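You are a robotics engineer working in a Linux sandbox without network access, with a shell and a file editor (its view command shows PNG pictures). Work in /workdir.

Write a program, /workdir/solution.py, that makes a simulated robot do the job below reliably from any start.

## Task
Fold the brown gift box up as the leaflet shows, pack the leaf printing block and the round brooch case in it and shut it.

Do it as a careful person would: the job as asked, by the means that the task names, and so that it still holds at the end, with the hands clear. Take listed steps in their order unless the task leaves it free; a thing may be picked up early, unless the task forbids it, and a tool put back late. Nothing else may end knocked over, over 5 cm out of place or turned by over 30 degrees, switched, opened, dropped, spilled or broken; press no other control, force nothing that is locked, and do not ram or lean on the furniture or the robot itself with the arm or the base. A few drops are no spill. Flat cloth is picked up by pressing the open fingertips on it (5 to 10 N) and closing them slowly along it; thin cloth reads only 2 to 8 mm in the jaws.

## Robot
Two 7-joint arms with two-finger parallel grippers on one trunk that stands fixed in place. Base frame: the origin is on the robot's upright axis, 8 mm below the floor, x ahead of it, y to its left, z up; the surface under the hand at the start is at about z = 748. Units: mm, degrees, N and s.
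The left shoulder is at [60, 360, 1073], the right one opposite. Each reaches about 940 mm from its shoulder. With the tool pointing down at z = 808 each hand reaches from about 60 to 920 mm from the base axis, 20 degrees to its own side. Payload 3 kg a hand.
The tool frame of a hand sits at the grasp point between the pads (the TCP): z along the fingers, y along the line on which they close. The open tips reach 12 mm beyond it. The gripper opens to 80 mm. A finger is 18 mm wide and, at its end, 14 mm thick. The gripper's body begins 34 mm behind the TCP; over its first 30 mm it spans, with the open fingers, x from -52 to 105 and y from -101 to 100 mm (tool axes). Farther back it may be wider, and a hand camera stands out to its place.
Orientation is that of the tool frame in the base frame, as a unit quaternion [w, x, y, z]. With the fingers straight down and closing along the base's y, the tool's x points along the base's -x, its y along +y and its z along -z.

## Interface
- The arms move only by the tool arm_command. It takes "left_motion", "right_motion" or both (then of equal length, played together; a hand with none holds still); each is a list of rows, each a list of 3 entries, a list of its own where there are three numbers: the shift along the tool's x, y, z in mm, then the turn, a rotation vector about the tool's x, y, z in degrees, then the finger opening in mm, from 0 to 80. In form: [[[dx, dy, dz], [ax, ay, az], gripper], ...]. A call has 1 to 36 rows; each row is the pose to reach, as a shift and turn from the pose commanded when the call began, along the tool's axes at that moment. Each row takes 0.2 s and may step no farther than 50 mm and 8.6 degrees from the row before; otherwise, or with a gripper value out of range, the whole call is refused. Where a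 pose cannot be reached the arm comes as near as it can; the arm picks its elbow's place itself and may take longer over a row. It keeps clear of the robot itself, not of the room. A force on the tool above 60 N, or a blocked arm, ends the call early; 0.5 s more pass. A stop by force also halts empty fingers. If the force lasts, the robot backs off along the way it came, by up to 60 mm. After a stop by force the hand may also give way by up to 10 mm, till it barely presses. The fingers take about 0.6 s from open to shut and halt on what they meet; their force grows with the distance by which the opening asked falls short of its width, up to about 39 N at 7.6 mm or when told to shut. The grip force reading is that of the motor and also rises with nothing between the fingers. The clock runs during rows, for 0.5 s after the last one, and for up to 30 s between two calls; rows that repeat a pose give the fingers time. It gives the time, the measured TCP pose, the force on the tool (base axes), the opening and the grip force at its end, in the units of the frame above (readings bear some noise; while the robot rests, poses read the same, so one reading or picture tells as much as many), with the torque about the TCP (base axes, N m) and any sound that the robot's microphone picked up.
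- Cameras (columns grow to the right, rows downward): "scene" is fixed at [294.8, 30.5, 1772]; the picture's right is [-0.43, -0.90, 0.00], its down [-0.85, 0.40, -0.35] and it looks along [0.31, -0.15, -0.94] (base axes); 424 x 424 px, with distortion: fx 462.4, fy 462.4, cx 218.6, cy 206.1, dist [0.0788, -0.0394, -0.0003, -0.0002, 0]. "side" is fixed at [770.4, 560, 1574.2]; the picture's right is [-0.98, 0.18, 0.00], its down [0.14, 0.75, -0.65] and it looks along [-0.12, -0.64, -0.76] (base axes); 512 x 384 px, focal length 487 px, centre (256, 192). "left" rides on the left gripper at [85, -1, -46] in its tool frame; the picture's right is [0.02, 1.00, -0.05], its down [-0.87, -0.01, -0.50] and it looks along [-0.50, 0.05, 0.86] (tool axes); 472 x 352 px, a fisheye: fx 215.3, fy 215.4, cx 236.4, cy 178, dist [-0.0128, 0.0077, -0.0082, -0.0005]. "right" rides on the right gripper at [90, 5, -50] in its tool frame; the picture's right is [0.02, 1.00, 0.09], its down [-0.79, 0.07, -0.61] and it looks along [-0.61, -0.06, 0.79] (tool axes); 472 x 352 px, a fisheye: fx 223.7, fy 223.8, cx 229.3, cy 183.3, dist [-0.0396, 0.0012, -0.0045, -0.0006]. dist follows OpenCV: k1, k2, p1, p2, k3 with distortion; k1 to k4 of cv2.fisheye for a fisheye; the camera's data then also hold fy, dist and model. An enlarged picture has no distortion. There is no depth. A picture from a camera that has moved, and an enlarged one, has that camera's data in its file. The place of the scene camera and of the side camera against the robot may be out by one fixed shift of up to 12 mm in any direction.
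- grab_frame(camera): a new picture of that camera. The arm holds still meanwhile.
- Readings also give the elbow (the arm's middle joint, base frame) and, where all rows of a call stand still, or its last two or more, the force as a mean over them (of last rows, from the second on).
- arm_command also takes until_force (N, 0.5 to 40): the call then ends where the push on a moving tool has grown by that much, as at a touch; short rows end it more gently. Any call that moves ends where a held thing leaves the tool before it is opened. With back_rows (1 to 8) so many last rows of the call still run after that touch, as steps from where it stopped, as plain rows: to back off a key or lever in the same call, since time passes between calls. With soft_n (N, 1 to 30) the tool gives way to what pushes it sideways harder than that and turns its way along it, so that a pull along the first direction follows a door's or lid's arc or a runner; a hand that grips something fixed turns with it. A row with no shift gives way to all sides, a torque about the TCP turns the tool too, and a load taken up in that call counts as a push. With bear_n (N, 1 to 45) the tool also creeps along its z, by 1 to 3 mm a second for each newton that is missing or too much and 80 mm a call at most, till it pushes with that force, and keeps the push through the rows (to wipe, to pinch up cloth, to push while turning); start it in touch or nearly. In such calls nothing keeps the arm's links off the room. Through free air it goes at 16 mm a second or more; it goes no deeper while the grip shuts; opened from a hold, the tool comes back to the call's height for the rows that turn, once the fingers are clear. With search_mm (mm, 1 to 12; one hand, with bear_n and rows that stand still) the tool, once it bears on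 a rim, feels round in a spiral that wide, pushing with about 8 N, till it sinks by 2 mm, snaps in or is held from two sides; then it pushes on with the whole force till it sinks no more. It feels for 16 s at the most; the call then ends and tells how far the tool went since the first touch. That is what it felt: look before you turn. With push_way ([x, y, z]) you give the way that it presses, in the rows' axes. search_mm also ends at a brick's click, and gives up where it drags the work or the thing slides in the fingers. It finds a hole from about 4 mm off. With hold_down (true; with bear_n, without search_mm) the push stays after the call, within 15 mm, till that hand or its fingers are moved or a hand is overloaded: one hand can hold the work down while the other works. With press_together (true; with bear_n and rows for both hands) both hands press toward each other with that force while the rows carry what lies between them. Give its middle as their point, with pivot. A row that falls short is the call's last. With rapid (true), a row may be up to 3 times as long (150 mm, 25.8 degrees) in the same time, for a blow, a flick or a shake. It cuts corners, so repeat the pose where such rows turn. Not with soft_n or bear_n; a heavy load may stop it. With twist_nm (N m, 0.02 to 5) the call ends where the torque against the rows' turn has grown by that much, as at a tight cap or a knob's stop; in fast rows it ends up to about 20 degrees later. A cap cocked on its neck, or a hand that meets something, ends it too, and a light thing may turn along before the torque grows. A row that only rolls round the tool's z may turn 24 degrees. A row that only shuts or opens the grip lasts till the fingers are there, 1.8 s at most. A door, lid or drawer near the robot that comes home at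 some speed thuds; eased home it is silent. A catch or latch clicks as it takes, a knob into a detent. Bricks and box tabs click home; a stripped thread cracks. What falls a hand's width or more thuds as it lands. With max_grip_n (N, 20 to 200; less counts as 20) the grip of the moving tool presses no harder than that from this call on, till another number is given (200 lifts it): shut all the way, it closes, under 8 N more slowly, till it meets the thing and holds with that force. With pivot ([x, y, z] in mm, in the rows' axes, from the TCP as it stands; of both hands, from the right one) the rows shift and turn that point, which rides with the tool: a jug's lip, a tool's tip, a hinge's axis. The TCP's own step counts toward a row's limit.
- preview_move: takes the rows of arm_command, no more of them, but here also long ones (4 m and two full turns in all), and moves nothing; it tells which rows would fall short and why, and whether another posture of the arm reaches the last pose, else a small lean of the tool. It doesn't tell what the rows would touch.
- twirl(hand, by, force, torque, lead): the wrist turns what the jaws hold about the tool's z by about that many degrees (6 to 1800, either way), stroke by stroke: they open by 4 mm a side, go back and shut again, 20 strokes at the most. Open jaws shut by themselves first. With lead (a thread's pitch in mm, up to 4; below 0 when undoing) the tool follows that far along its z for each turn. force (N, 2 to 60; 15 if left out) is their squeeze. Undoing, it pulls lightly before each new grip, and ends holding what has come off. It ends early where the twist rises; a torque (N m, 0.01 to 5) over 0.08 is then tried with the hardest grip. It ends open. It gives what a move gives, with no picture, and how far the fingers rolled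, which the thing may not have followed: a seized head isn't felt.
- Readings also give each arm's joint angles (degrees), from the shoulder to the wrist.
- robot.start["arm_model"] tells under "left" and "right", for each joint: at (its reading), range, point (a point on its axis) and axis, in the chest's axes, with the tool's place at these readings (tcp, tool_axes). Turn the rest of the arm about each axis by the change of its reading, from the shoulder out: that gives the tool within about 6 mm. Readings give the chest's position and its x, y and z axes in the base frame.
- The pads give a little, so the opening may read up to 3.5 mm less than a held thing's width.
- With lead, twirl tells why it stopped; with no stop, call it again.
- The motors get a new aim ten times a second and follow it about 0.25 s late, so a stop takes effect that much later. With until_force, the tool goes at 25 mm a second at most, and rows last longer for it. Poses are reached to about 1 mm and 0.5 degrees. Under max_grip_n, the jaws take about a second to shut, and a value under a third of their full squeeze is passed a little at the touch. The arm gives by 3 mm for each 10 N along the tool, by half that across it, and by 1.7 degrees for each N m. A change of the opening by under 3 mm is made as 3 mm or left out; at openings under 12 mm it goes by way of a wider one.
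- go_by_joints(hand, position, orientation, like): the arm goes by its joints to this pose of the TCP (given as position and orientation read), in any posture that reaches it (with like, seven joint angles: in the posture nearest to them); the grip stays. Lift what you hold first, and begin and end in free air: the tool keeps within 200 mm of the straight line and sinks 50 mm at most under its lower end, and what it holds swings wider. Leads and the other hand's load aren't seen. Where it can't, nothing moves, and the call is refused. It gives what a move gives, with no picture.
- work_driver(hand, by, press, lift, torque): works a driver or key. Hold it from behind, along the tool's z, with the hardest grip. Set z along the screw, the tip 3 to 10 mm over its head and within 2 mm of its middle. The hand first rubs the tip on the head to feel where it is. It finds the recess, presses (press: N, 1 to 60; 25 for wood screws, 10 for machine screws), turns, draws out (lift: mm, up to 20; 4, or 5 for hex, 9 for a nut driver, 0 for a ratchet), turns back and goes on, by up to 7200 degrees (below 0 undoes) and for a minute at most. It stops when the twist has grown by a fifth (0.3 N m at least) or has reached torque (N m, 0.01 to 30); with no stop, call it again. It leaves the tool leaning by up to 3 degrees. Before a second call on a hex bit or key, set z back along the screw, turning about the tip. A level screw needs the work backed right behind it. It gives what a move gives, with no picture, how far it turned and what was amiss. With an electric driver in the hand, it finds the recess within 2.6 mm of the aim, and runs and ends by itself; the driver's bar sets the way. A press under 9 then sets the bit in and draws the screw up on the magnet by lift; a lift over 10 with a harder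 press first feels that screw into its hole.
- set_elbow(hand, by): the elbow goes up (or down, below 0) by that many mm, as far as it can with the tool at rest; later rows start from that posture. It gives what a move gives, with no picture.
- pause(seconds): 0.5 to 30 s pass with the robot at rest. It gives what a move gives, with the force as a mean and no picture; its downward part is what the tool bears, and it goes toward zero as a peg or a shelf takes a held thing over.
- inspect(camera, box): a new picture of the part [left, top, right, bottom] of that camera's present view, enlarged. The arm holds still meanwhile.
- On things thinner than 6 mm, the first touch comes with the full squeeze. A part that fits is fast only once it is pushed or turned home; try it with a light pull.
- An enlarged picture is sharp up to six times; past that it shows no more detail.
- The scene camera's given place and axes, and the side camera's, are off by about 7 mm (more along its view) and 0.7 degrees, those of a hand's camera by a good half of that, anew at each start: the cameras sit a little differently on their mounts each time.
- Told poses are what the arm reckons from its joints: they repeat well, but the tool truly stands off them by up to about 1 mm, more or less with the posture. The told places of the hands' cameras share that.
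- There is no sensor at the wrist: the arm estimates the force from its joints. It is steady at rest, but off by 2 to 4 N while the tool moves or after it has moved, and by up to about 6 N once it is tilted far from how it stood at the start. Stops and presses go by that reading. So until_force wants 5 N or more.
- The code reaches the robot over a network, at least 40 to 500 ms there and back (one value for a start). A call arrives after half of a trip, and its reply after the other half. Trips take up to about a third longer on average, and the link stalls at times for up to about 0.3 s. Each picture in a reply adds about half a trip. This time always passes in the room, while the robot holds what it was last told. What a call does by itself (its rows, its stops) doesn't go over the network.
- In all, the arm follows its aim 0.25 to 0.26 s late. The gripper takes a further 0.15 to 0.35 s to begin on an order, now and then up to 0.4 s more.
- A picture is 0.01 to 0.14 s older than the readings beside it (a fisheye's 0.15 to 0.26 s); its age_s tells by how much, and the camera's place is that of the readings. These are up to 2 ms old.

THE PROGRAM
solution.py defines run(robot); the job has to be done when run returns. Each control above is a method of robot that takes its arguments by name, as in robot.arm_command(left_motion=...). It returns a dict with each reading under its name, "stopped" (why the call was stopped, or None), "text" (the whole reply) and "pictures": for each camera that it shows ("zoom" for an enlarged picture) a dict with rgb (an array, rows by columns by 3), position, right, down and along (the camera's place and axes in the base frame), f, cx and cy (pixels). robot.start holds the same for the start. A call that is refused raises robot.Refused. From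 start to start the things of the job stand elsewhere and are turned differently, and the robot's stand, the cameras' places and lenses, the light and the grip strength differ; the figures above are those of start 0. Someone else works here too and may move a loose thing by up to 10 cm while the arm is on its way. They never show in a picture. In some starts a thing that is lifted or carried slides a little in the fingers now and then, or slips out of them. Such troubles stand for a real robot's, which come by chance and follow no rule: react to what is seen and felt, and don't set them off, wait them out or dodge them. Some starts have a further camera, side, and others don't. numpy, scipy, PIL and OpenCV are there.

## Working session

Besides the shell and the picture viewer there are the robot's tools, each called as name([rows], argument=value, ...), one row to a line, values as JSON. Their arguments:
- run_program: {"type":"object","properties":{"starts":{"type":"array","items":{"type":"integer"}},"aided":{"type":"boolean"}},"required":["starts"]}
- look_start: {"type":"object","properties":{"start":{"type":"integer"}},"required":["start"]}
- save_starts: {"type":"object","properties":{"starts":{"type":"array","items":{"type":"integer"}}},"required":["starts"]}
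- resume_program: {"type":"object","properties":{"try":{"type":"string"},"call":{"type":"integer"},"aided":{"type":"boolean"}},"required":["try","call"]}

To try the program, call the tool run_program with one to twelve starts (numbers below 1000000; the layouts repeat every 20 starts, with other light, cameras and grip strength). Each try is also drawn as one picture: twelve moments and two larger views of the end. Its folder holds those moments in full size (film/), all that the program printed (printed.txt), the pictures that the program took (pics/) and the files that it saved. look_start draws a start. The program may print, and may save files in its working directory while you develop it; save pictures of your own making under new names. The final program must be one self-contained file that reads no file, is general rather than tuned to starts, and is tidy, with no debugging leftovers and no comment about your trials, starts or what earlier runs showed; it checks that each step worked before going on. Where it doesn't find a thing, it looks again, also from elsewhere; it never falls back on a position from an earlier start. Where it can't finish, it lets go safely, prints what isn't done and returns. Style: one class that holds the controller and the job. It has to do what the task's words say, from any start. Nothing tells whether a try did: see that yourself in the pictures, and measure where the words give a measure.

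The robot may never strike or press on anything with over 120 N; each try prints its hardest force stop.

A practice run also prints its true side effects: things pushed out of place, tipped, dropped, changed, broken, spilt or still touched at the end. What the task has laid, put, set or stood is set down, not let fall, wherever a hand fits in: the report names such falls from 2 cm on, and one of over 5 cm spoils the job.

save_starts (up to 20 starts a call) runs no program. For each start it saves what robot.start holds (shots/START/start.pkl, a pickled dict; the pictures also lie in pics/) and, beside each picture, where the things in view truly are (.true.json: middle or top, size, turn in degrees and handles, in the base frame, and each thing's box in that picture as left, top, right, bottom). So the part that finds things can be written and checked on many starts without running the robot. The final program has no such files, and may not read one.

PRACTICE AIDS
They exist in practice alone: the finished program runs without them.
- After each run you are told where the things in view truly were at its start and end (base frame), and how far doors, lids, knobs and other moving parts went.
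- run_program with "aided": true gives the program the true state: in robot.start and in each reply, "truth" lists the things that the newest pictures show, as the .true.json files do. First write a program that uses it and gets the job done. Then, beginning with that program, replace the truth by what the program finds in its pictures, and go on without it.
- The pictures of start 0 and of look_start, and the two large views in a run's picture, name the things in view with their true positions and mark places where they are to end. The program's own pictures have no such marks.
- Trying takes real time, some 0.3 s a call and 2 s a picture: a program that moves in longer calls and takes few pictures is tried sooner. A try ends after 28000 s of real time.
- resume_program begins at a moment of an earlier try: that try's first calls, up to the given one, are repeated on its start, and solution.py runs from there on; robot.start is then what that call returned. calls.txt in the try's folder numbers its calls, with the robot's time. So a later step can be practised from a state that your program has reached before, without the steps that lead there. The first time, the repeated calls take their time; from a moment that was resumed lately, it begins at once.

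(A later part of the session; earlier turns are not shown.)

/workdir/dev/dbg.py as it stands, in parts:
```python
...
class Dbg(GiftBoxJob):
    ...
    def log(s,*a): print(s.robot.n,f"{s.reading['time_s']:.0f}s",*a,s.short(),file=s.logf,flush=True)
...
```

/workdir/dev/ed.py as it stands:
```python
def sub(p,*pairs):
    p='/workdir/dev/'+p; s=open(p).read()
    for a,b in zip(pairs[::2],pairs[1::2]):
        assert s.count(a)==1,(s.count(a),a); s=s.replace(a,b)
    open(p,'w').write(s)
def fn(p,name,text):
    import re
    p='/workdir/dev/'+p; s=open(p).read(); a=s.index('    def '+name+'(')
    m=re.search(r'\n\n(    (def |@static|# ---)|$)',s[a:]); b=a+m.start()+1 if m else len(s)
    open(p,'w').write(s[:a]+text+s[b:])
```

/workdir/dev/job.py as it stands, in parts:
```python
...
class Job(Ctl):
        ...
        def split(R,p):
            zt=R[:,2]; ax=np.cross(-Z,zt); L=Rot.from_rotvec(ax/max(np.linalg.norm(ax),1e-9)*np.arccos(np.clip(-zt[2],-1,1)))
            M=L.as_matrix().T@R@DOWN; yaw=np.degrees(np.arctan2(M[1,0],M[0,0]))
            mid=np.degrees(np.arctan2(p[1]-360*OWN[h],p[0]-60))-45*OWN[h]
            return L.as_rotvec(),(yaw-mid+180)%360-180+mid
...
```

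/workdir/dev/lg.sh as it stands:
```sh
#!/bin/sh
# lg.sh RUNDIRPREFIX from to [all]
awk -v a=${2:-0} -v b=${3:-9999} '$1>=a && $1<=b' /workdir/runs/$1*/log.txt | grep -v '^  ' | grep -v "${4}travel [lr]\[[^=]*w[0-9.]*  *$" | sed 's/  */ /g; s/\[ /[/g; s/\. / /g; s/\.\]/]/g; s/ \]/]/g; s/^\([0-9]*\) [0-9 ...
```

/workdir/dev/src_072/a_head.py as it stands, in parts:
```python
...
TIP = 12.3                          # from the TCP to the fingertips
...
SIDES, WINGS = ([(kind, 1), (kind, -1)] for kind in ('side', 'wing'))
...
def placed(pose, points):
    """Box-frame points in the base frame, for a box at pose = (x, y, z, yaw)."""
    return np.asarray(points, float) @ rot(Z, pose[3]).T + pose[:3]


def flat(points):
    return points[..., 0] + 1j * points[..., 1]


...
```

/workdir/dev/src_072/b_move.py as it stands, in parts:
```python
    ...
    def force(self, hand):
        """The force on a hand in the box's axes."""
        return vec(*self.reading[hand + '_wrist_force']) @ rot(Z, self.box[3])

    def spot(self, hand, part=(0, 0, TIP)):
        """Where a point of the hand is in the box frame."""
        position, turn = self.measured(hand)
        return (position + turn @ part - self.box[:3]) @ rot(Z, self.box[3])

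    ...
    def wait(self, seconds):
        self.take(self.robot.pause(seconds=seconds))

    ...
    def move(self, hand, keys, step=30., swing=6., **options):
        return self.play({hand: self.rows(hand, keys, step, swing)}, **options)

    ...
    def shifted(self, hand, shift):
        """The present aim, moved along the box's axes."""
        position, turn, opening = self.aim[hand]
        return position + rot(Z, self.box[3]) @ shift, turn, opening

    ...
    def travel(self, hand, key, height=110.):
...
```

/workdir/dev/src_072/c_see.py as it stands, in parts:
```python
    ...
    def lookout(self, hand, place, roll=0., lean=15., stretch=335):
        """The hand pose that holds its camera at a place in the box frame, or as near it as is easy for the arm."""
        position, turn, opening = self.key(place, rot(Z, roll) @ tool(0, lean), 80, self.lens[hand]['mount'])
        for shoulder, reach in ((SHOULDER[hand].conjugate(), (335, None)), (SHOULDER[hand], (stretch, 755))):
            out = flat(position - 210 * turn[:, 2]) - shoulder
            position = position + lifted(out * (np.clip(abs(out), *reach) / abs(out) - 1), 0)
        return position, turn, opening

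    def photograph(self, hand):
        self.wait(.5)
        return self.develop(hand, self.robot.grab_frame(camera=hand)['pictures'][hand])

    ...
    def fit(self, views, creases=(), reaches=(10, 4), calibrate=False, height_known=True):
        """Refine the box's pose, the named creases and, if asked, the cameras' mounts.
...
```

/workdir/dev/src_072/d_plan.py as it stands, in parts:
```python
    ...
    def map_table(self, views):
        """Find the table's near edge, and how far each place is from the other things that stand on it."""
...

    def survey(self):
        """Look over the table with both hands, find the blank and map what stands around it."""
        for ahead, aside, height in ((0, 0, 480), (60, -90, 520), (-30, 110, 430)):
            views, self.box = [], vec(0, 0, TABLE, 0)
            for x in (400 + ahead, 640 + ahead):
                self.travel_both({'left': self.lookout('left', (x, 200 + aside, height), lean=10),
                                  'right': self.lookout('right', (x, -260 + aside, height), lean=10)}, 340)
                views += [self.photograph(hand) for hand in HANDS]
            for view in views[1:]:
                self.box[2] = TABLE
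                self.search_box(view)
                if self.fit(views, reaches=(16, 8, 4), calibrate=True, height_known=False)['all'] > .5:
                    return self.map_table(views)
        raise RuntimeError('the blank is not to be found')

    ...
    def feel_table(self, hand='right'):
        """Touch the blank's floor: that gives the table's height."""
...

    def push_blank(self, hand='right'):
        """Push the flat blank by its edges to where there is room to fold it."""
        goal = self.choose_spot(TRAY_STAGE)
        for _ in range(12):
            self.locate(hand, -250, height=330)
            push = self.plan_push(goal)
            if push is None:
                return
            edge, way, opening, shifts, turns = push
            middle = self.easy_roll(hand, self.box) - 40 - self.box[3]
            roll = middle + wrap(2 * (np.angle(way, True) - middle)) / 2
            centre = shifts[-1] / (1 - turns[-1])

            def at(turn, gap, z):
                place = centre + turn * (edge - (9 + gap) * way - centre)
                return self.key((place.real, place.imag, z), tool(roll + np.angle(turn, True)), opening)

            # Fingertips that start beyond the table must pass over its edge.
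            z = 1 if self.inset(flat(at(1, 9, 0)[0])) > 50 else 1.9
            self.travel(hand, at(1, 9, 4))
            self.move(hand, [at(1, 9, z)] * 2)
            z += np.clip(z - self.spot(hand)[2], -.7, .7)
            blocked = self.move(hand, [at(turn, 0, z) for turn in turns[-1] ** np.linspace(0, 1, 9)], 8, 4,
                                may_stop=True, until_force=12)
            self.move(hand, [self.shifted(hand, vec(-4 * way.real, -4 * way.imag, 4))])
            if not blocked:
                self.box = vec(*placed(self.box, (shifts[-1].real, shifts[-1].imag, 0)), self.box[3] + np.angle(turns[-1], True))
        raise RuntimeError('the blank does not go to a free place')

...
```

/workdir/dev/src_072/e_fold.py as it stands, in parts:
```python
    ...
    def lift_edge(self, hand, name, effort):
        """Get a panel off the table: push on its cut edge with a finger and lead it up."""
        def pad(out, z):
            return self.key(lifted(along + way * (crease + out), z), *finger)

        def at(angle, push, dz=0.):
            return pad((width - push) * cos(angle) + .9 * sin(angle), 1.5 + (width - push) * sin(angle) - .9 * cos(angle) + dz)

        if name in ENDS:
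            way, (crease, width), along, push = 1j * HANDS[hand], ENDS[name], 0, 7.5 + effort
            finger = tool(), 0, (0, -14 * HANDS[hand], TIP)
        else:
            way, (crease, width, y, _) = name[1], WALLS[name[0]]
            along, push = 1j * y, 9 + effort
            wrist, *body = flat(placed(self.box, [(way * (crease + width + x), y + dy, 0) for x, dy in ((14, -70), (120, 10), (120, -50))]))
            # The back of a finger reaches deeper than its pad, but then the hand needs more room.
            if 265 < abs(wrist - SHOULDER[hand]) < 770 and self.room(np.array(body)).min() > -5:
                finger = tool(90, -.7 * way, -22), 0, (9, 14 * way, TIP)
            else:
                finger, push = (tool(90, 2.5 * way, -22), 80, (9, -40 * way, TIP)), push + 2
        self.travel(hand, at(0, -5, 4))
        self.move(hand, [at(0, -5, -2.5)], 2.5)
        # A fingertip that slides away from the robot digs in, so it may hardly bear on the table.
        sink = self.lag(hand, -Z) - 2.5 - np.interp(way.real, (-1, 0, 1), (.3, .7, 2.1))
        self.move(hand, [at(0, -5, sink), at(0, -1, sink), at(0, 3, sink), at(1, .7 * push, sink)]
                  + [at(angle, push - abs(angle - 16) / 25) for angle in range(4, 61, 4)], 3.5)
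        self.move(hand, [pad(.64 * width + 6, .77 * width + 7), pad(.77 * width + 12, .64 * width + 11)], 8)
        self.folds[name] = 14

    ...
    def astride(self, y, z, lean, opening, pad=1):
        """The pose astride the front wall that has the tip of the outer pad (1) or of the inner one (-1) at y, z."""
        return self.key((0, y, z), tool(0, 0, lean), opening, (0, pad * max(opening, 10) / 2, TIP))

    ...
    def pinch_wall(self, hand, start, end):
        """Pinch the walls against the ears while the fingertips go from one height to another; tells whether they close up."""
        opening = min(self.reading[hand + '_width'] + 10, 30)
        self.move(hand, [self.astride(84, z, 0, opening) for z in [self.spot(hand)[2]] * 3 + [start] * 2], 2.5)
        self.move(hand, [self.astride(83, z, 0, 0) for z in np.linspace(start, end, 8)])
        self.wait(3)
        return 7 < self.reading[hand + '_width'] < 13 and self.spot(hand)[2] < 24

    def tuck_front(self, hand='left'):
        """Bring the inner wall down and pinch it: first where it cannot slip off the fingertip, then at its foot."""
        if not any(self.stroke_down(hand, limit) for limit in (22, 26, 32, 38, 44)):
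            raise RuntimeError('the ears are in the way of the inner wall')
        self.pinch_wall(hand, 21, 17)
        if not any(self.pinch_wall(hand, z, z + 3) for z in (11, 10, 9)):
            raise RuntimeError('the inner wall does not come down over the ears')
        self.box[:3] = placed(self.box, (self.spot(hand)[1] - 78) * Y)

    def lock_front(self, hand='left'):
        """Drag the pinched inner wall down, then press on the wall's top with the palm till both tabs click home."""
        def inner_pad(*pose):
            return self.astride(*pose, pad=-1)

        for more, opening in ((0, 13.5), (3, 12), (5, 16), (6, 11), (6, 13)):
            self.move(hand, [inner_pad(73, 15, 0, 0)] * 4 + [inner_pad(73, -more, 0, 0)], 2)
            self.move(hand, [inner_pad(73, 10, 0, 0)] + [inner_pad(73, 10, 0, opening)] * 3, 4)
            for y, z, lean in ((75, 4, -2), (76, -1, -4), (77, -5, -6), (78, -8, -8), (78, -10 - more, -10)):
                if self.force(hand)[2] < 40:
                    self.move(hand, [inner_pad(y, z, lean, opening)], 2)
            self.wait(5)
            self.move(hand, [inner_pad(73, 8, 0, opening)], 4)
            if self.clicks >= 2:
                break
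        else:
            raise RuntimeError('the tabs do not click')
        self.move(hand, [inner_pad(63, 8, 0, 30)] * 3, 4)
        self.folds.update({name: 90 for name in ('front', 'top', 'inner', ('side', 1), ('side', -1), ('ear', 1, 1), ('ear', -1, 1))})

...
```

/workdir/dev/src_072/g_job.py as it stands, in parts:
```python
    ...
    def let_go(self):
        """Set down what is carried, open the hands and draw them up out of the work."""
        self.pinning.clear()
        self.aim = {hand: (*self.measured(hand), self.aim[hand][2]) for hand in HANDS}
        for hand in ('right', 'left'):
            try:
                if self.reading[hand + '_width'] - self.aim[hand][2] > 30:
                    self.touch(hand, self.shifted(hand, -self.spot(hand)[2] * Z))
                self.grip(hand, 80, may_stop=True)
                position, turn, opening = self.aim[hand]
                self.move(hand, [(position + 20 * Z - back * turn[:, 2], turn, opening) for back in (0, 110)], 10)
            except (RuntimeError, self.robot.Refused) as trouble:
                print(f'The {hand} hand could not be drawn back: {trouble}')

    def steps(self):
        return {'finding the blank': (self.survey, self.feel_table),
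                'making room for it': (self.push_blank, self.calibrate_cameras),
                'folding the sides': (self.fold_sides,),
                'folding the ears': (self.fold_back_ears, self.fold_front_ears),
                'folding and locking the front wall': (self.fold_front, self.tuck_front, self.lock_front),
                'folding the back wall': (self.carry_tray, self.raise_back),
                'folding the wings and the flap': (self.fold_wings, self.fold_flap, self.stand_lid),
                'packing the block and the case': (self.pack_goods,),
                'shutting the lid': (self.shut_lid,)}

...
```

```bash
cd /workdir && C=130 dev/lg.sh 072_start125 208 244; echo; C=130 dev/lg.sh 072_start127 209 234; for d in runs/072*; do grep -h 'click' $d/log.txt | sed 's/  */ /g' | cut -c1-110; done
```

```text
208 pinch_wall l[-0.2 68.4 22.2] F[0 2 3] w30 Lfe=90 Rfe=90 iw=47
209 pinch_wall l[-0.6 75.9 20.3] F[-1 3 6] w16.5 wt=80 iw=86 err[-0.3 -1.6 -0.9 -0.5] tilt1
210 wait l[-0.5 76.2 20] F[0 3 5] w15.6 wt=76 iw=92
211 pinch_wall l[0.7 71.9 14.5] F[0 6 7] w26 wt=81 iw=76 tilt0
212 pinch_wall l[0.1 80.8 11] F[1 4 1] w9.1 WEAK6 row 3 (left hand): HELD Ls=88 Rs=88 wt=70 iw=110
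213 pinch_wall l[0.8 80.4 13.3] F[2 8 -1] w9.1 tilt1
214 wait l[0.8 80.3 13.5] F[0 8 -1] w9.1 
214 STEP lock_front err[-0.7 0.2 -0.9 -0.4]
215 lock_front l[0.8 78.1 10.9] F[-5 13 23] w9.1 tilt0
216 lock_front l[0.3 76.6 11.6] F[4 -4 0] w13.7 fw=89 iw=104
217 lock_front l[0.3 76.8 10.5] F[-2 -4 11] w13.9 
218 lock_front l[0.6 77 9.5] F[-1 -2 17] w14.4 
219 lock_front l[0.8 77.2 8.3] F[-2 -2 21] w14.6 fw=90 iw=106
220 lock_front l[0.9 77.5 8.2] F[-3 2 27] w14.8 
221 lock_front l[0.9 77.9 8.2] F[-4 4 33] w15.4 
222 wait l[1 78.2 8.1] F[-3 4 33] w14.8 iw=107
223 lock_front l[1.1 77.4 9.6] F[1 2 -0] w13.1 WEAK5 row 5 (left hand): HELD fw=90 iw=106
224 lock_front l[0.8 77.8 9.6] F[3 -1 1] w13.5 
225 lock_front l[0.5 78.7 9.2] F[-6 14 29] w9.1 wt=71 iw=109
226 lock_front l[-0.2 78.9 10.1] F[1 2 -0] w12.2 wt=70
227 lock_front l[-0.3 79 8.3] F[0 -2 6] w12.5 iw=108
228 lock_front l[-0.1 79.1 8.3] F[-2 -1 16] w12.7 fw=90 iw=109
229 lock_front l[0.2 79.2 8.4] F[-4 1 24] w12.7 
230 lock_front l[0.5 79.1 8.4] F[-5 3 30] w12.7 
231 lock_front l[1 79.2 8.3] F[-11 9 44] w12.9 
232 wait l[1.6 79.3 8.3] F[-8 8 43] w13.1 
233 lock_front l[1.4 79.3 8.3] F[3 1 -0] w9.1 WEAK6 row 6 (left hand): HELD wt=71
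234 lock_front l[0.1 78.2 8.1] F[3 1 1] w12.2 wt=74 iw=105
235 lock_front l[0.7 78.9 9.4] F[-10 20 34] w9.1 
236 lock_front l[0.2 80.2 10] F[1 3 -1] w16.1 wt=75 iw=104
237 lock_front l[0.6 81.5 7] F[0 2 5] w16.3 heard: click, click fw=90 wt=81 iw=98
238 lock_front l[0.7 81.8 6.7] F[-1 4 15] w16.3 fw=90 wt=83 iw=97
239 lock_front l[0.9 82.7 6.4] F[-4 6 22] w16.3 Rs=89 wt=91 iw=90
240 lock_front l[1.2 82.8 6.3] F[-3 6 26] w16.5 Ls=90 wt=93 iw=88
241 lock_front l[1.7 82.5 6] F[-6 12 44] w16.1 wt=94 iw=87
242 wait l[1.9 82.4 6] F[-7 12 44] w16.1 
243 lock_front l[0.5 80.8 8] F[3 1 -1] w16.1 fw=89 iw=85
244 lock_front l[-0.2 77.5 7.8] F[2 1 -3] w30.2 
244 STEP carry_tray 

209 stroke_down l[-0.9 68.5 22.3] F[2 -2 4] w32.9 iw=45
210 pinch_wall l[-1 68.6 22.6] F[0 -2 3] w30 iw=48
211 pinch_wall l[-1.2 74.2 21.6] F[-3 -8 8] w17.4 fw=90 wt=85 iw=78
212 wait l[-1.1 74.5 21.7] F[-2 -7 8] w16.3 wt=81 iw=84
213 pinch_wall l[-0.5 71.9 11.9] F[1 -2 2] w26.3 Rs=89 fw=88 wt=85 iw=74 err[-0.5 -0.6 -0.5 0.3]
214 pinch_wall l[-0.8 79 12.9] F[-3 -1 1] w9.2 fw=90 wt=69 iw=111
215 wait l[-0.7 78.9 13.1] F[-2 -2 0] w9.2 
215 STEP lock_front 
216 lock_front l[-0.5 78 12.1] F[-9 7 23] w9.2 
217 lock_front l[0.4 78.5 11.5] F[3 -6 1] w13.7 iw=107
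218 lock_front l[0.4 78.4 9.1] F[1 -8 6] w13.7 
219 lock_front l[0.6 78.5 8.1] F[-1 -7 13] w14.1 
220 lock_front l[0.8 78.6 8.1] F[-4 -6 20] w14.1 iw=108
221 lock_front l[1 78.7 8.1] F[-4 -4 25] w14.1 
222 lock_front l[1.3 78.8 8] F[-4 -4 27] w14.1 
223 wait l[1.4 79.1 7.9] F[-4 -4 28] w14.1 
224 lock_front l[0.9 78.9 8.6] F[5 -7 1] w13.7 Ls=89
225 lock_front l[0.5 78.2 7.9] F[-9 8 24] w9.2 iw=110
226 lock_front l[0.5 79.6 10] F[3 -3 1] w12.6 wt=72 iw=108 tilt1
227 lock_front l[0.1 80.2 7.6] F[1 -3 6] w12.6 wt=75 iw=105 tilt0
228 lock_front l[0.4 80.1 7] F[-2 0 14] w12.6 heard: click, click wt=80 iw=100
229 lock_front l[0.6 80.3 6.8] F[-4 0 20] w12.6 wt=82 iw=98
230 lock_front l[0.8 80.6 6.4] F[-3 0 23] w12.9 wt=87 iw=94
231 lock_front l[1 80.1 5.7] F[-8 5 36] w12.6 wt=91 iw=90
232 wait l[1.2 80 5.3] F[-7 5 35] w12.6 Ls=90 wt=94 iw=87
233 lock_front l[-0.2 79.5 7.7] F[4 -6 -0] w12.6 tilt1
234 lock_front l[-0.4 78.9 7.8] F[1 -1 1] w30.3 wt=92 tilt0
234 STEP carry_tray 
211 547s lock_front l[ 0.1 80.5 7.8] F[-4. -2. 18.] w13.7 heard: click, click wt=80 iw=101
222 612s lock_front l[ 0.3 78.1 9.7] F[-5. 7. 22.] w9.2 heard: click, click wt=80 tilt0
215 630s lock_front l[-0.3 80.9 6.5] F[-1. -1. 4.] w13.9 heard: click, click wt=81 iw=99
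203 555s lock_front l[-0.4 80.8 6.9] F[-5. -2. 13.] w13.8 heard: click, click wt=80 iw=100
206 524s lock_front l[ 0.2 80.2 7.8] F[-3. -3. 3.] w13.2 heard: click, click fw=90 wt=81 iw=100
237 649s lock_front l[ 0.6 81.5 7. ] F[0. 2. 5.] w16.3 heard: click, click fw=90 wt=81 iw=98
214 557s lock_front l[ 0.1 80.9 7.3] F[-3. -2. 6.] w14.0 heard: click, click wt=80 iw=100
228 567s lock_front l[ 0.4 80.1 7. ] F[-2. -0. 14.] w12.6 heard: click, click wt=80 iw=100
212 531s lock_front l[-0.4 80.4 8.4] F[-6. -3. 11.] w13.7 heard: click, click wt=80 iw=100
196 521s lock_front l[-0.7 80. 6.7] F[-1. -4. 3.] w13.4 heard: click, click wt=80 iw=100
234 588s lock_front l[-0.1 80.7 7. ] F[-2. -5. 6.] w13.9 heard: click, click wt=81 iw=100
```

```bash
cd /workdir/dev && python3 - <<'E'
exec(open('ed.py').read())
sub('src/d_plan.py','''    def survey(self):
        """Look over the table with both hands, find the blank and map what stands around it."""''','''    def find_blank(self):
        """Look over the table with both hands till the blank is found; returns the pictures."""''',"return self.map_table(views)","return views",
'''    def push_blank(self''','''    def survey(self):
        """Find the blank and the table's height, and map what stands around it."""
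        views = self.find_blank()
        self.feel_table()
        self.fit(views, reaches=(16, 8, 4), calibrate=True)
        self.travel('right', self.lookout('right', (0, -250, 330), 90, -5))
        if self.fit(views + [self.photograph('right')], reaches=(16, 8, 4), calibrate=True)['all'] < .4:
            raise RuntimeError('the views of the blank do not agree')
        self.map_table(views)

    def push_blank(self''')
sub('src/g_job.py','(self.survey, self.feel_table)','(self.survey,)',
"""                self.move(hand, [(position + 20 * Z - back * turn[:, 2], turn, opening) for back in (0, 110)], 10)""",
"""                if self.spot(hand)[2] < 250:
                    self.move(hand, [(position + 20 * Z - back * turn[:, 2], turn, opening) for back in (0, 110)], 10)""")
sub('src/e_fold.py',"        self.pinch_wall(hand, 21, 17)\n","        self.move('right', [self.shifted('right', 4 * Z)], 4)\n        self.pinch_wall(hand, 21, 17)\n",
"""            wrist, *body = flat(placed(self.box, [(way * (crease + width + x), y + dy, 0) for x, dy in ((14, -70), (120, 10), (120, -50))]))
""","""            beyond = [(way * (crease + width + out), y + dy, 0) for out, dy in ((14, -70), (120, 10), (120, -50))]
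            wrist, *body = flat(placed(self.box, beyond))
""")
fn('src/e_fold.py','lock_front','''    def lock_front(self, hand='left'):
        """Press on the wall's top with the palm till both tabs click home; a pinch brings tabs that miss over their slots."""
        def inner_pad(*pose):
            return self.astride(*pose, pad=-1)

        self.move(hand, [inner_pad(73, 10, 0, 0)] + [inner_pad(73, 10, 0, 13)] * 4, 4)
        for more, opening, pinch_z in ((0, 13, -1), (2, 13, -4), (4, 15, 3), (5, 12, -2), (6, 16, 7), (6, 13, 7)):
            for y, z, lean in ((75, 2, -2), (76, -1, -4), (77, -5, -6), (78, -8, -8), (78, -10 - more, -10)):
                if self.force(hand)[2] < 36:
                    self.move(hand, [inner_pad(y, z, lean, opening)], 2)
            self.wait(5)
            if self.clicks >= 2:
                break
            self.move(hand, [inner_pad(73, pinch_z, 0, width) for width in (opening, 0, 0, 0, 0, 0, 13, 13, 13, 13)], 2)
        else:
            raise RuntimeError('the tabs do not click')
        self.move(hand, [inner_pad(73, 8, 0, opening)] + [inner_pad(63, 8, 0, 30)] * 3, 4)
        self.folds.update(dict.fromkeys(['front', 'top', 'inner', ('ear', 1, 1), ('ear', -1, 1)] + SIDES, 90))
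''')
E
cd ..
cat > dev/m23.py <<'E'
RESUME=('072_start125',222)
def main(j):
    ip=lambda *p:j.astride(*p,pad=-1)
    j.move('left',[ip(73,-1,0,13)],2)
    j.move('left',[ip(73,-1,0,0)]*5,2)
    j.move('left',[ip(73,-1,0,13)]*4,2)
    for y, z, lean in ((75, 2, -2), (76, -1, -4), (77, -5, -6), (78, -8, -8), (78, -10, -10)): j.move('left',[ip(y,z,lean,13)],2)
E
dev/mk2.sh m23
```

```text
(no output)
```

resume_program(try="072_start125", call=222, aided=true)

```text
start 125: the program ran to its end; ended at 629 s after 10 calls; force stops 0; side effects: gift box is still touched; gift box inner is still touched; gift box back is still touched; gift box roll is still touched; picture: runs/073_start125/film.png
truly, at the start (base frame, mm): brown gift box middle [494.0, -148.0, 742.0], turned 124.0 degrees; leaf printing block middle [610.0, 148.0, 760.0], turned 98.0 degrees; brown gift box inside top [493.0, -149.0, 744.0], turned 124.0 degrees; round brooch case middle [571.0, 251.0, 761.0], turned 47.0 degrees; gift box leaflet middle [814.0, -162.0, 873.0], turned -90.0 degrees; brown gift box left front ear middle [640.0, -173.0, 742.0], turned to -0.0 degrees (shut 90.0, open 0.0); brown gift box left side middle [550.0, -232.0, 742.0], turned to -0.0 degrees (shut 90.0, open 0.0); goods board middle [599.0, 183.0, 746.0], turned -148.0 degrees; brown gift box front wall middle [583.0, -89.0, 742.0], turned to -0.0 degrees (shut 90.0, open 0.0); brown gift box wall top middle [606.0, -74.0, 742.0], turned to -0.0 degrees (shut 90.0, open 0.0); brown gift box inner wall middle [629.0, -58.0, 742.0], turned to 0.0 degrees (shut 90.0, open 0.0); brown gift box left back ear middle [462.0, -291.0, 742.0], turned to 0.0 degrees (shut 90.0, open 0.0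); brown gift box back wall middle [406.0, -207.0, 742.0], turned to -0.0 degrees (shut 90.0, open 0.0); brown gift box right front ear middle [528.0, -4.0, 742.0], turned to -0.0 degrees (shut 90.0, open 0.0); brown gift box right side middle [438.0, -64.0, 742.0], turned to -0.0 degrees (shut 90.0, open 0.0); brown gift box left lid wing middle [370.0, -340.0, 742.0], turned to 0.0 degrees (shut 90.0, open 0.0)
truly, at the end (base frame, mm): brown gift box middle [472.0, -155.0, 742.0], turned -178.0 degrees; leaf printing block middle [610.0, 148.0, 760.0], turned 98.0 degrees; brown gift box inside top [472.0, -157.0, 744.0], turned -178.0 degrees; round brooch case middle [571.0, 251.0, 761.0], turned 47.0 degrees; brown gift box front wall middle [469.0, -74.0, 767.0], turned to 90.6 degrees (shut 90.0, open 0.0); brown gift box inner wall middle [469.0, -80.0, 766.0], turned to 87.2 degrees (shut 90.0, open 0.0); brown gift box back wall middle [475.0, -261.0, 742.0], turned to -0.1 degrees (shut 90.0, open 0.0); brown gift box wall top middle [469.0, -77.0, 791.0], turned to 93.4 degrees (shut 90.0, open 0.0); brown gift box left front ear middle [516.0, -75.0, 767.0], turned to 90.0 degrees (shut 90.0, open 0.0); brown gift box right front ear middle [421.0, -79.0, 767.0], turned to 90.0 degrees (shut 90.0, open 0.0); brown gift box left back ear middle [524.0, -234.0, 767.0], turned to 85.2 degrees (shut 90.0, open 0.0); brown gift box right back ear middle [425.0, -237.0, 767.0], turned to 85.2 degrees (shut 90.0, open 0.0); brown gift box lid middle [479.0, -362.0, 743.0], turned to 0.4 degrees (shut 90.0, open 0.0); brown gift box left side middle [548.0, -152.0, 767.0], turned to 89.6 degrees (shut 90.0, open 0.0); brown gift box right side middle [395.0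, -158.0, 767.0], turned to 89.6 degrees (shut 90.0, open 0.0); brown gift box left lid wing middle [570.0, -362.0, 743.0], turned to 0.2 degrees (shut 90.0, open 0.0)
truly, parts that move: brown gift box left front ear turns from 90 (shut) to 0 (open) degrees: -0 at the start, -25.7 to 149.3 on the way, 90 at the end; brown gift box left side turns from 90 (shut) to 0 (open) degrees: -0 at the start, -0 to 147.1 on the way, 89.6 at the end; brown gift box front wall turns from 90 (shut) to 0 (open) degrees: -0 at the start, -1 to 90.6 on the way, 90.6 at the end; brown gift box wall top turns from 90 (shut) to 0 (open) degrees: -0 at the start, -0.3 to 96.9 on the way, 93.4 at the end; brown gift box inner wall turns from 90 (shut) to 0 (open) degrees: 0 at the start, -1.8 to 111 on the way, 87.2 at the end; brown gift box left back ear turns from 90 (shut) to 0 (open) degrees: 0 at the start, -26.1 to 149.1 on the way, 85.2 at the end; brown gift box back wall turns from 90 (shut) to 0 (open) degrees: -0 at the start, -0.8 to 0.8 on the way, -0.1 at the end; brown gift box right front ear turns from 90 (shut) to 0 (open) degrees: -0 at the start, -24.1 to 149.3 on the way, 90 at the end
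```

```bash
cd /workdir && C=150 dev/lg.sh 073
```

```text
223 wait Ls=88 Rs=88 Lfe=91 Rfe=91 Lbe=85 Rbe=85 fw=90 wt=69 iw=107 err[-0.7 0.2 -0.9 -0.4]
224 l[2.2 76.5 8.2] F[3 4 -0] w12.5 WEAK9 row 5 (left hand): HELD Lfe=90 Rfe=90 wt=70
225 l[1.9 76.6 8.2] F[2 1 17] w12.3 iw=106
226 l[1.7 78 8.3] F[0 8 20] w9.1 wt=73 iw=107
227 l[1.4 77 6.5] F[2 3 14] w13.1 heard: click, click wt=87 iw=92
228 l[1.4 79.3 6.5] F[4 -2 6] w13.3 fw=89
229 l[1.4 80 6.4] F[1 1 14] w13.3 wt=89
230 l[1.5 80.5 6.3] F[-1 2 21] w13.7 Rs=89 fw=91 wt=90 iw=90
231 l[1.4 80.6 6.1] F[-2 2 26] w13.9 Ls=90 wt=92 iw=89
232 l[1.5 80.3 5.9] F[-3 4 30] w13.5 wt=93 iw=87
```

```bash
cd /workdir; for s in 1002 121; do a=$(grep 'STEP pack_goods' runs/072_start$s/log.txt | cut -d' ' -f1); C=130 dev/lg.sh 072_start$s $a $((a+100)) | grep 'GOOD\|carry\|touch\|grip\|HELD\|heard' | awk '!/GOOD/ || !s[$3$4]++'; echo; done; C=130 dev/lg.sh 072_start129 51 325 | grep -A1 'LAG' | grep -v '^--' | paste - - | cut -c1-130
```

```text
345 GOOD block ((38+230j), -96) ((37+233j), -95, 13, 0) 
348 GOOD block ((37+232j), -96) ((37+233j), -95, 13, 0) 
351 GOOD case ((-62+273j), 0) ((-60+272j), -92, 13, 0) 
354 GOOD case ((-61+273j), 0) ((-60+272j), -92, 13, 0) 
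357 GOOD block ((40+234j), -96) ((37+233j), -95, 13, 0) 
359 touch l[37.1 232 13] F[1 0 1] w60.5 
361 grip l[37.4 233.2 20.4] F[1 0 0] w43.7 
362 carry_to l[21.4 192.3 45.1] F[1 -2 -0] w28 row 10 (left hand): HELD 
364 grip l[21.3 192.3 45.1] F[1 -2 0] w8.1 
371 GOOD block ((25+198j), -60) ((26+198j), -60, 13, 0) 
374 GOOD block ((27+198j), -60) ((26+198j), -60, 13, 0) 
377 GOOD case ((-62+269j), 0) ((-61+272j), -92, 13, 0) 
380 GOOD case ((-60+271j), 0) ((-61+272j), -92, 13, 0) 
383 GOOD block ((28+198j), -60) ((26+198j), -60, 13, 0) 
385 touch l[27.2 199 12.9] F[1 0 -0] w61 
387 grip l[27.1 197.8 19.8] F[2 0 -0] w43.7 
388 carry_to l[4.5 17.6 73] F[0 0 -2] w43.7 
389 touch l[5.2 17.3 10.5] F[1 0 -0] w43.7 
391 grip l[5.2 17.2 10.5] F[1 0 -1] w51.5 
398 GOOD block ((1+15j), 0) ((1+16j), 0, 4, 0) 
401 GOOD block ((2+16j), 0) ((1+16j), 0, 4, 0) 
404 GOOD case ((-62+270j), 0) ((-61+273j), -92, 13, 0) 
407 GOOD case ((-60+272j), 0) ((-61+273j), -92, 13, 0) 
410 GOOD case ((-59+273j), 0) ((-61+273j), -92, 13, 0) 
412 touch l[-61.2 271.5 12.9] F[2 0 -0] w69.7 
414 grip l[-61 272.5 19.8] F[0 0 -1] w51 
415 carry_to l[-13.1 -41.3 73.5] F[1 0 1] w51 
416 touch l[-13.3 -42.1 10.7] F[1 -1 -1] w51 err[0.1 -0.2 -0.6 -0.4]
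418 grip l[-13.2 -42.1 10.7] F[1 -1 -1] w59.1 
425 GOOD block ((1+16j), -3) (16j, 0, 4, 0) 
428 GOOD block ((2+15j), -3) (16j, 0, 4, 0) 
431 GOOD case ((-16-41j), 0) ((-16-40j), -102, 4, 0) 
434 GOOD case ((-17-40j), 0) ((-16-40j), -102, 4, 0) 

339 GOOD block ((36+262j), 54) ((37+261j), 54, 13, 0) 
342 GOOD block ((36+261j), 54) ((37+261j), 54, 13, 0) 
345 GOOD case ((-10+362j), 0) ((-10+363j), 120, 13, 0) 
348 GOOD case ((-10+363j), 0) ((-10+363j), 120, 13, 0) 
353 touch l[36.1 260.4 12.7] F[-2 0 1] w61 
355 grip l[36.4 261.4 19.5] F[0 0 2] w48 
356 carry_to l[5.1 18.1 72.9] F[0 1 -1] w48 
357 carry_to l[5 18.1 73.3] F[1 1 -1] w48 
358 touch l[4.8 18.6 9.4] F[-1 1 0] w48 
360 grip l[4.8 18.5 9.4] F[-1 1 0] w55.9 
368 GOOD block ((4+17j), -180) ((4+19j), 180, 3, 0) 
371 GOOD block ((3+17j), -180) ((4+19j), 180, 3, 0) 
374 GOOD case ((-8+363j), 0) ((-9+363j), 120, 13, 0) 
380 GOOD case ((-8+362j), 0) ((-9+363j), 120, 13, 0) 
382 touch l[-9.1 362.1 12.9] F[-2 0 2] w70 
384 grip l[-10 362 20.1] F[0 0 -1] w0 
385 grip l[-10 362 20.1] F[0 0 -1] w7.9 
398 GOOD case ((21+323j), 0) ((21+324j), 120, 13, 0) 
401 GOOD case ((20+325j), 0) ((21+324j), 120, 13, 0) 
404 GOOD case ((20+322j), 0) ((21+324j), 120, 13, 0) 
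406 touch l[19.7 325 12.8] F[-1 -1 0] w69.8 
408 grip l[20.5 324.6 19.6] F[0 0 1] w55.9 
409 carry_to l[-14.7 -41.8 73] F[1 2 1] w55.9 
410 touch l[-14 -42.1 11] F[-1 0 1] w55.6 
412 grip l[-14.2 -42 10.8] F[-2 0 0] w63.8 
422 GOOD block ((5+18j), -180) ((4+18j), -180, 3, 0) 
425 GOOD case ((-14-44j), 0) ((-15-43j), 114, 3, 0) 
428 GOOD case ((-15-43j), 0) ((-15-43j), 114, 3, 0) 

62 LAG 2.1 	63 lift_edge r[58.3 -1.3 41.1] F[1 1 3] w80 err[2.5 1 -0.7 -0]
69 LAG 2.4 	70 lift_edge r[-115.5 -3 41.8] F[-11 -2 11] w0 Rs=52 err[-3.1 -0.4 -0.7 -1.9]
76 LAG 2.2 	77 lift_edge r[57.5 -1.4 39.7] F[-1 0 3] w79.3 err[3.9 0 -0.7 0.1]
83 LAG 2.6 	84 lift_edge r[57.7 -1.8 41.4] F[1 -1 2] w79.3 Ls=6 err[2.2 0.3 -0.8 -0.4]
90 LAG 2.4 	91 lift_edge r[60.7 -3.3 41.4] F[5 -1 7] w80 Ls=58 err[2.3 -0.2 -0.8 0]
180 LAG 3.3 	181 lift_edge l[0.9 173.6 43.4] F[0 8 6] w0 wt=15 iw=46
245 LAG 2.5 	246 lift_edge r[0.4 -319.4 34.3] F[-3 -8 11] w0 fl=56
277 LAG 2.6 	278 lift_edge r[49.5 -211.4 33.8] F[0 -1 3] w79.8 Lw=10 err[2.3 2.3 -0.6 -0]
284 LAG 2.6 	285 lift_edge r[-106.8 -212.3 35.2] F[-14 -6 9] w0 Rw=51
291 LAG 2.4 	292 lift_edge r[51.7 -211.8 33.8] F[6 0 3] w80 Lw=59
```

```bash
cd /workdir; cat > dev/t31.py <<'E'
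import glob,re,sys
import numpy as np
EFF=(0, 1.5, 0, 3, 1, -1.5, 2, 0, 3.5, 1); R={}
for d in sorted(sum((glob.glob(f'/workdir/runs/{r}*') for r in sys.argv[1:]),[])):
    L=open(d+'/log.txt').read().split('\n'); cnt={}; e=None
    for i,l in enumerate(L):
        m=re.search(r'err\[(.*?)\]',l)
        if m and 'FIT' in l: e=[float(x) for x in m.group(1).split()]
        if ' LAG ' in l:
            n=L[i+1]; m=re.search(r' ([lr])\[(.*?)\] F\[(.*?)\] w([\d.]+)',n); p=[float(x) for x in m.group(2).split()]; w=float(m.group(4))
            if abs(p[0])<20: k='iw' if p[1]>0 else 'fl'; err=e[1]*np.sign(p[1])
            else: k=('L' if p[0]>0 else 'R')+('s' if p[1]>-100 else 'w'); err=e[0]*np.sign(p[0])
            st=dict(re.findall(r'(\w+)=(-?\d+)',n)); a=int(st.get(k,0))+(int(st.get('wt',0)) if k=='iw' else 0)
            c=cnt[k]=cnt.get(k,-1)+1
            R.setdefault((k,w>40),[]).append((round(EFF[c]-err,1),a>35,d[-7:].replace('tart','')))
for k,v in sorted(R.items()):
    print(k,len(v),'ok:',' '.join(str(a) for a,b,_ in sorted(v) if b),'\n    FAIL:',[(a,c) for a,b,c in sorted(v) if not b])
E
python3 dev/t31.py 056 057 058 068 072 | sed 's/np.float64//g'
```

```text
('Ls', False) 10 ok: -1.2 -1.0 -0.3 -0.3 -0.2 -0.2 0.0 0.3 0.5 0.8 
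    FAIL: []
('Ls', True) 28 ok: -1.3 -1.3 -1.1 -0.9 -0.9 -0.9 -0.8 -0.5 -0.5 -0.4 -0.4 -0.4 -0.3 -0.3 -0.2 -0.2 -0.1 0.1 0.7 0.8 1.4 1.5 2.1 
    FAIL: [((-1.1), '129'), ((-0.5), '129'), ((-0.3), 's24'), ((-0.2), 's24'), ((0.9), '129')]
('Lw', False) 15 ok: -1.9 -1.3 -1.1 -0.9 -0.2 -0.1 0.0 0.1 0.1 0.5 0.5 0.6 0.8 1.1 1.2 
    FAIL: []
('Lw', True) 19 ok: -2.7 -2.6 -2.5 -2.3 -1.9 -1.7 -1.6 -1.2 -1.1 -1.0 -0.8 -0.3 -0.2 0.5 0.9 1.1 
    FAIL: [((-3.9), '129'), ((-3.2), 's24'), ((-3.0), 's24')]
('Rs', False) 29 ok: -0.7 -0.4 -0.1 -0.1 0.0 0.0 0.0 0.0 0.1 0.2 0.2 0.3 0.3 0.3 0.4 0.5 0.5 0.5 0.6 0.7 0.7 0.7 0.7 0.9 1.0 1.0 1.0 1.3 1.7 
    FAIL: []
('Rs', True) 4 ok: 0.4 0.4 1.1 1.4 
    FAIL: []
('Rw', False) 30 ok: -0.5 -0.4 -0.4 -0.1 0.0 0.1 0.2 0.6 0.6 0.8 1.0 1.0 1.0 1.2 1.3 1.6 1.6 1.8 2.0 2.0 2.2 2.5 2.8 3.1 3.2 3.2 3.4 3.6 3.7 5.2 
    FAIL: []
('Rw', True) 1 ok: 2.5 
    FAIL: []
('fl', False) 30 ok: -2.0 -1.5 -1.5 -1.3 -1.2 -1.1 -1.1 -1.0 -1.0 -1.0 -0.9 -0.9 -0.9 -0.8 -0.7 -0.7 -0.6 -0.5 -0.5 -0.5 -0.4 -0.3 -0.2 -0.1 0.0 0.0 0.0 0.3 0.5 0.6 
    FAIL: []
('iw', False) 31 ok: -0.1 0.2 0.3 0.5 0.7 0.7 0.7 0.7 0.7 0.8 0.9 1.0 1.0 1.0 1.0 1.0 1.0 1.0 1.1 1.1 1.1 1.3 1.3 1.3 1.3 1.4 1.4 1.5 1.6 2.0 2.4 
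    FAIL: []
```

```bash
cd /workdir/dev && python3 - <<'E'
exec(open('ed.py').read())
sub('src/e_fold.py',"(9, -40 * way, TIP)), push + 2","(9, -40 * way, TIP)), push + 3")
E
cd ..; dev/mk.sh
```

```text
(no output)
```

run_program(starts=[123,132,133,134,135,136,137,138,139,141,144,148], aided=true)

```text
start 123: the program ran to its end; ended at 1070 s after 432 calls; force stops 0; side effects: none; picture: runs/074_start123/film.png
truly, at the start (base frame, mm): brown gift box middle [390.0, -199.0, 732.0], turned -176.0 degrees; leaf printing block middle [575.0, 52.0, 752.0], turned 155.0 degrees; brown gift box inside top [390.0, -201.0, 734.0], turned -176.0 degrees; round brooch case middle [536.0, 140.0, 752.0], turned 42.0 degrees; goods board middle [582.0, 100.0, 737.0], turned -154.0 degrees; brown gift box left lid wing middle [497.0, -402.0, 732.0], turned to 0.0 degrees (shut 90.0, open 0.0); brown gift box left back ear middle [499.0, -297.0, 732.0], turned to 0.0 degrees (shut 90.0, open 0.0); gift box leaflet middle [809.0, -214.0, 863.0], turned -92.0 degrees; brown gift box lid middle [406.0, -406.0, 732.0], turned to 0.0 degrees (shut 90.0, open 0.0); brown gift box left front ear middle [483.0, -84.0, 732.0], turned to -0.0 degrees (shut 90.0, open 0.0); brown gift box back wall middle [398.0, -305.0, 732.0], turned to -0.0 degrees (shut 90.0, open 0.0); brown gift box left side middle [491.0, -191.0, 732.0], turned to -0.0 degrees (shut 90.0, open 0.0); brown gift box lid flap middle [413.0, -502.0, 732.0], turned to 0.0 degrees (shut 90.0, open 0.0); brown gift box inner wall middle [378.0, -38.0, 732.0], turned to 0.0 degrees (shut 90.0, open 0.0); brown gift box wall top middle [380.0, -65.0, 732.0], turned to -0.0 degrees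 (shut 90.0, open 0.0); brown gift box right lid wing middle [316.0, -416.0, 732.0], turned to 0.0 degrees (shut 90.0, open 0.0)
truly, at the end (base frame, mm): brown gift box middle [508.0, -185.0, 732.0], turned 179.0 degrees; leaf printing block middle [513.0, -167.0, 742.0], turned 179.0 degrees; brown gift box inside top [508.0, -187.0, 734.0], turned 179.0 degrees; round brooch case middle [495.0, -228.0, 742.0], turned 31.0 degrees; goods board middle [582.0, 100.0, 737.0], turned -154.0 degrees; brown gift box wall top middle [509.0, -107.0, 781.0], turned to 91.3 degrees (shut 90.0, open 0.0); brown gift box front wall middle [509.0, -103.0, 757.0], turned to 89.4 degrees (shut 90.0, open 0.0); brown gift box left front ear middle [557.0, -107.0, 757.0], turned to 89.6 degrees (shut 90.0, open 0.0); brown gift box lid flap middle [509.0, -115.0, 764.0], turned to 87.8 degrees (shut 90.0, open 0.0); brown gift box inner wall middle [509.0, -110.0, 757.0], turned to 87.8 degrees (shut 90.0, open 0.0); brown gift box right front ear middle [462.0, -106.0, 757.0], turned to 89.6 degrees (shut 90.0, open 0.0); brown gift box left back ear middle [556.0, -264.0, 757.0], turned to 89.4 degrees (shut 90.0, open 0.0); brown gift box back wall middle [507.0, -268.0, 757.0], turned to 87.3 degrees (shut 90.0, open 0.0); brown gift box right back ear middle [458.0, -263.0, 757.0], turned to 89.4 degrees (shut 90.0, open 0.0); brown gift box lid middle [508.0, -192.0, 782.0], turned to 91.7 degrees (shut 90.0, open 0.0); brown gift box left lid wing middle [580.0, -190.0, 764.0], turned to 90.4 degrees (shut 90.0, open 0.0)
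truly, parts that move: brown gift box left lid wing turns from 90 (shut) to 0 (open) degrees: 0 at the start, 0 to 151.8 on the way, 90.4 at the end; brown gift box left back ear turns from 90 (shut) to 0 (open) degrees: 0 at the start, -23.5 to 150.7 on the way, 89.4 at the end; brown gift box lid turns from 90 (shut) to 0 (open) degrees: 0 at the start, -0.9 to 91.7 on the way, 91.7 at the end; brown gift box left front ear turns from 90 (shut) to 0 (open) degrees: -0 at the start, -23.1 to 147.4 on the way, 89.6 at the end; brown gift box back wall turns from 90 (shut) to 0 (open) degrees: -0 at the start, -0.6 to 90.5 on the way, 87.3 at the end; brown gift box left side turns from 90 (shut) to 0 (open) degrees: -0 at the start, -0 to 146.2 on the way, 89.5 at the end; brown gift box lid flap turns from 90 (shut) to 0 (open) degrees: 0 at the start, -2.3 to 112 on the way, 87.8 at the end; brown gift box inner wall turns from 90 (shut) to 0 (open) degrees: 0 at the start, -0.4 to 106.2 on the way, 87.8 at the end
The box is folded, packed and shut.

start 132: the program ran to its end; ended at 1159 s after 454 calls; force stops 0; side effects: none; picture: runs/074_start132/film.png
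truly, at the start (base frame, mm): brown gift box middle [622.0, -227.0, 742.0], turned 132.0 degrees; leaf printing block middle [647.0, 211.0, 761.0], turned 176.0 degrees; brown gift box inside top [620.0, -228.0, 744.0], turned 132.0 degrees; round brooch case middle [579.0, 151.0, 761.0], turned -97.0 degrees; goods board middle [615.0, 186.0, 746.0], turned -71.0 degrees; brown gift box lid middle [467.0, -365.0, 742.0], turned to -0.0 degrees (shut 90.0, open 0.0); brown gift box back wall middle [542.0, -297.0, 742.0], turned to 0.0 degrees (shut 90.0, open 0.0); brown gift box left lid wing middle [525.0, -435.0, 742.0], turned to 0.0 degrees (shut 90.0, open 0.0); brown gift box left back ear middle [610.0, -372.0, 742.0], turned to 0.0 degrees (shut 90.0, open 0.0); brown gift box right lid wing middle [404.0, -299.0, 742.0], turned to -0.0 degrees (shut 90.0, open 0.0); brown gift box right back ear middle [475.0, -222.0, 742.0], turned to 0.0 degrees (shut 90.0, open 0.0); brown gift box lid flap middle [395.0, -429.0, 742.0], turned to -0.0 degrees (shut 90.0, open 0.0); brown gift box right front ear middle [635.0, -80.0, 742.0], turned to 0.0 degrees (shut 90.0, open 0.0); brown gift box left side middle [689.0, -302.0, 742.0], turned to -0.0 degrees (shut 90.0, open 0.0); brown gift box right side middle [554.0, -151.0, 742.0], turned to 0.0 degrees (shut 90.0, open 0.0); brown gift box inner wall middle [742.0, -119.0, 742.0], turned to 0.0 degrees (shut 90.0, open 0.0)
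truly, at the end (base frame, mm): brown gift box middle [612.0, -75.0, 742.0], turned -175.0 degrees; leaf printing block middle [618.0, -57.0, 752.0], turned -176.0 degrees; brown gift box inside top [612.0, -77.0, 744.0], turned -175.0 degrees; round brooch case middle [602.0, -117.0, 752.0], turned -107.0 degrees; goods board middle [615.0, 186.0, 746.0], turned -71.0 degrees; brown gift box wall top middle [605.0, 3.0, 791.0], turned to 87.9 degrees (shut 90.0, open 0.0); brown gift box back wall middle [619.0, -157.0, 767.0], turned to 87.6 degrees (shut 90.0, open 0.0); brown gift box front wall middle [605.0, 7.0, 767.0], turned to 89.4 degrees (shut 90.0, open 0.0); brown gift box left front ear middle [653.0, 7.0, 767.0], turned to 89.6 degrees (shut 90.0, open 0.0); brown gift box left back ear middle [668.0, -149.0, 767.0], turned to 89.4 degrees (shut 90.0, open 0.0); brown gift box lid flap middle [606.0, -5.0, 773.0], turned to 87.8 degrees (shut 90.0, open 0.0); brown gift box inner wall middle [606.0, 0.0, 767.0], turned to 91.2 degrees (shut 90.0, open 0.0); brown gift box right front ear middle [558.0, -1.0, 767.0], turned to 89.6 degrees (shut 90.0, open 0.0); brown gift box right back ear middle [570.0, -157.0, 767.0], turned to 89.4 degrees (shut 90.0, open 0.0); brown gift box lid middle [613.0, -82.0, 792.0], turned to 91.8 degrees (shut 90.0, open 0.0); brown gift box left lid wing middle [684.0, -72.0, 773.0], turned to 90.3 degrees (shut 90.0, open 0.0)
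truly, parts that move: brown gift box lid turns from 90 (shut) to 0 (open) degrees: -0 at the start, -0.4 to 91.8 on the way, 91.8 at the end; brown gift box back wall turns from 90 (shut) to 0 (open) degrees: 0 at the start, -0.4 to 90.5 on the way, 87.6 at the end; brown gift box left lid wing turns from 90 (shut) to 0 (open) degrees: 0 at the start, 0 to 151.5 on the way, 90.3 at the end; brown gift box left back ear turns from 90 (shut) to 0 (open) degrees: 0 at the start, -27.8 to 150.9 on the way, 89.4 at the end; brown gift box right lid wing turns from 90 (shut) to 0 (open) degrees: -0 at the start, -0.4 to 153.1 on the way, 91.3 at the end; brown gift box right back ear turns from 90 (shut) to 0 (open) degrees: 0 at the start, -23 to 150.5 on the way, 89.4 at the end; brown gift box lid flap turns from 90 (shut) to 0 (open) degrees: -0 at the start, -1.9 to 112.8 on the way, 87.8 at the end; brown gift box right front ear turns from 90 (shut) to 0 (open) degrees: 0 at the start, -22.6 to 148.4 on the way, 89.6 at the end
The box is folded, packed and shut.

start 133: the program ran to its end; ended at 1077 s after 453 calls; force stops 1, the hardest at 60 N; side effects: none; picture: runs/074_start133/film.png
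truly, at the start (base frame, mm): brown gift box middle [371.0, -324.0, 733.0], turned -179.0 degrees; leaf printing block middle [357.0, 49.0, 752.0], turned 138.0 degrees; brown gift box inside top [371.0, -326.0, 734.0], turned -179.0 degrees; round brooch case middle [401.0, 109.0, 752.0], turned 23.0 degrees; brown gift box left side middle [472.0, -322.0, 733.0], turned to -0.0 degrees (shut 90.0, open 0.0); brown gift box left front ear middle [470.0, -215.0, 733.0], turned to -0.0 degrees (shut 90.0, open 0.0); brown gift box left back ear middle [474.0, -428.0, 733.0], turned to 0.0 degrees (shut 90.0, open 0.0); brown gift box front wall middle [369.0, -218.0, 733.0], turned to -0.0 degrees (shut 90.0, open 0.0); brown gift box back wall middle [373.0, -430.0, 733.0], turned to -0.0 degrees (shut 90.0, open 0.0); brown gift box wall top middle [368.0, -190.0, 733.0], turned to -0.0 degrees (shut 90.0, open 0.0); brown gift box right side middle [270.0, -326.0, 733.0], turned to -0.0 degrees (shut 90.0, open 0.0); brown gift box inner wall middle [368.0, -163.0, 733.0], turned to 0.0 degrees (shut 90.0, open 0.0); brown gift box right front ear middle [268.0, -219.0, 733.0], turned to -0.0 degrees (shut 90.0, open 0.0); brown gift box right back ear middle [272.0, -432.0, 733.0], turned to 0.0 degrees (shut 90.0, open 0.0); gift box leaflet middle [713.0, -255.0, 864.0], turned -110.0 degrees; brown gift box left lid wing middle [466.0, -533.0, 733.0], turned to 0.0 degrees (shut 90.0, open 0.0)
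truly, at the end (base frame, mm): brown gift box middle [356.0, -268.0, 733.0], turned -174.0 degrees; leaf printing block middle [374.0, -246.0, 744.0], turned -174.0 degrees; brown gift box inside top [356.0, -270.0, 734.0], turned -174.0 degrees; round brooch case middle [347.0, -313.0, 743.0], turned 33.0 degrees; brown gift box wall top middle [348.0, -190.0, 782.0], turned to 91.5 degrees (shut 90.0, open 0.0); goods board middle [370.0, 67.0, 737.0], turned 163.0 degrees; brown gift box left front ear middle [395.0, -185.0, 758.0], turned to 89.6 degrees (shut 90.0, open 0.0); brown gift box front wall middle [347.0, -187.0, 758.0], turned to 89.4 degrees (shut 90.0, open 0.0); brown gift box lid flap middle [349.0, -198.0, 763.0], turned to 87.5 degrees (shut 90.0, open 0.0); brown gift box inner wall middle [348.0, -194.0, 758.0], turned to 87.6 degrees (shut 90.0, open 0.0); brown gift box right front ear middle [300.0, -195.0, 758.0], turned to 89.6 degrees (shut 90.0, open 0.0); brown gift box lid middle [357.0, -275.0, 783.0], turned to 92.1 degrees (shut 90.0, open 0.0); brown gift box left lid wing middle [427.0, -264.0, 764.0], turned to 91.8 degrees (shut 90.0, open 0.0); brown gift box left side middle [432.0, -260.0, 758.0], turned to 89.5 degrees (shut 90.0, open 0.0); brown gift box right lid wing middle [285.0, -279.0, 764.0], turned to 91.5 degrees (shut 90.0, open 0.0); brown gift box right side middle [280.0, -276.0, 758.0], turned to 89.5 degrees (shut 90.0, open 0.0)
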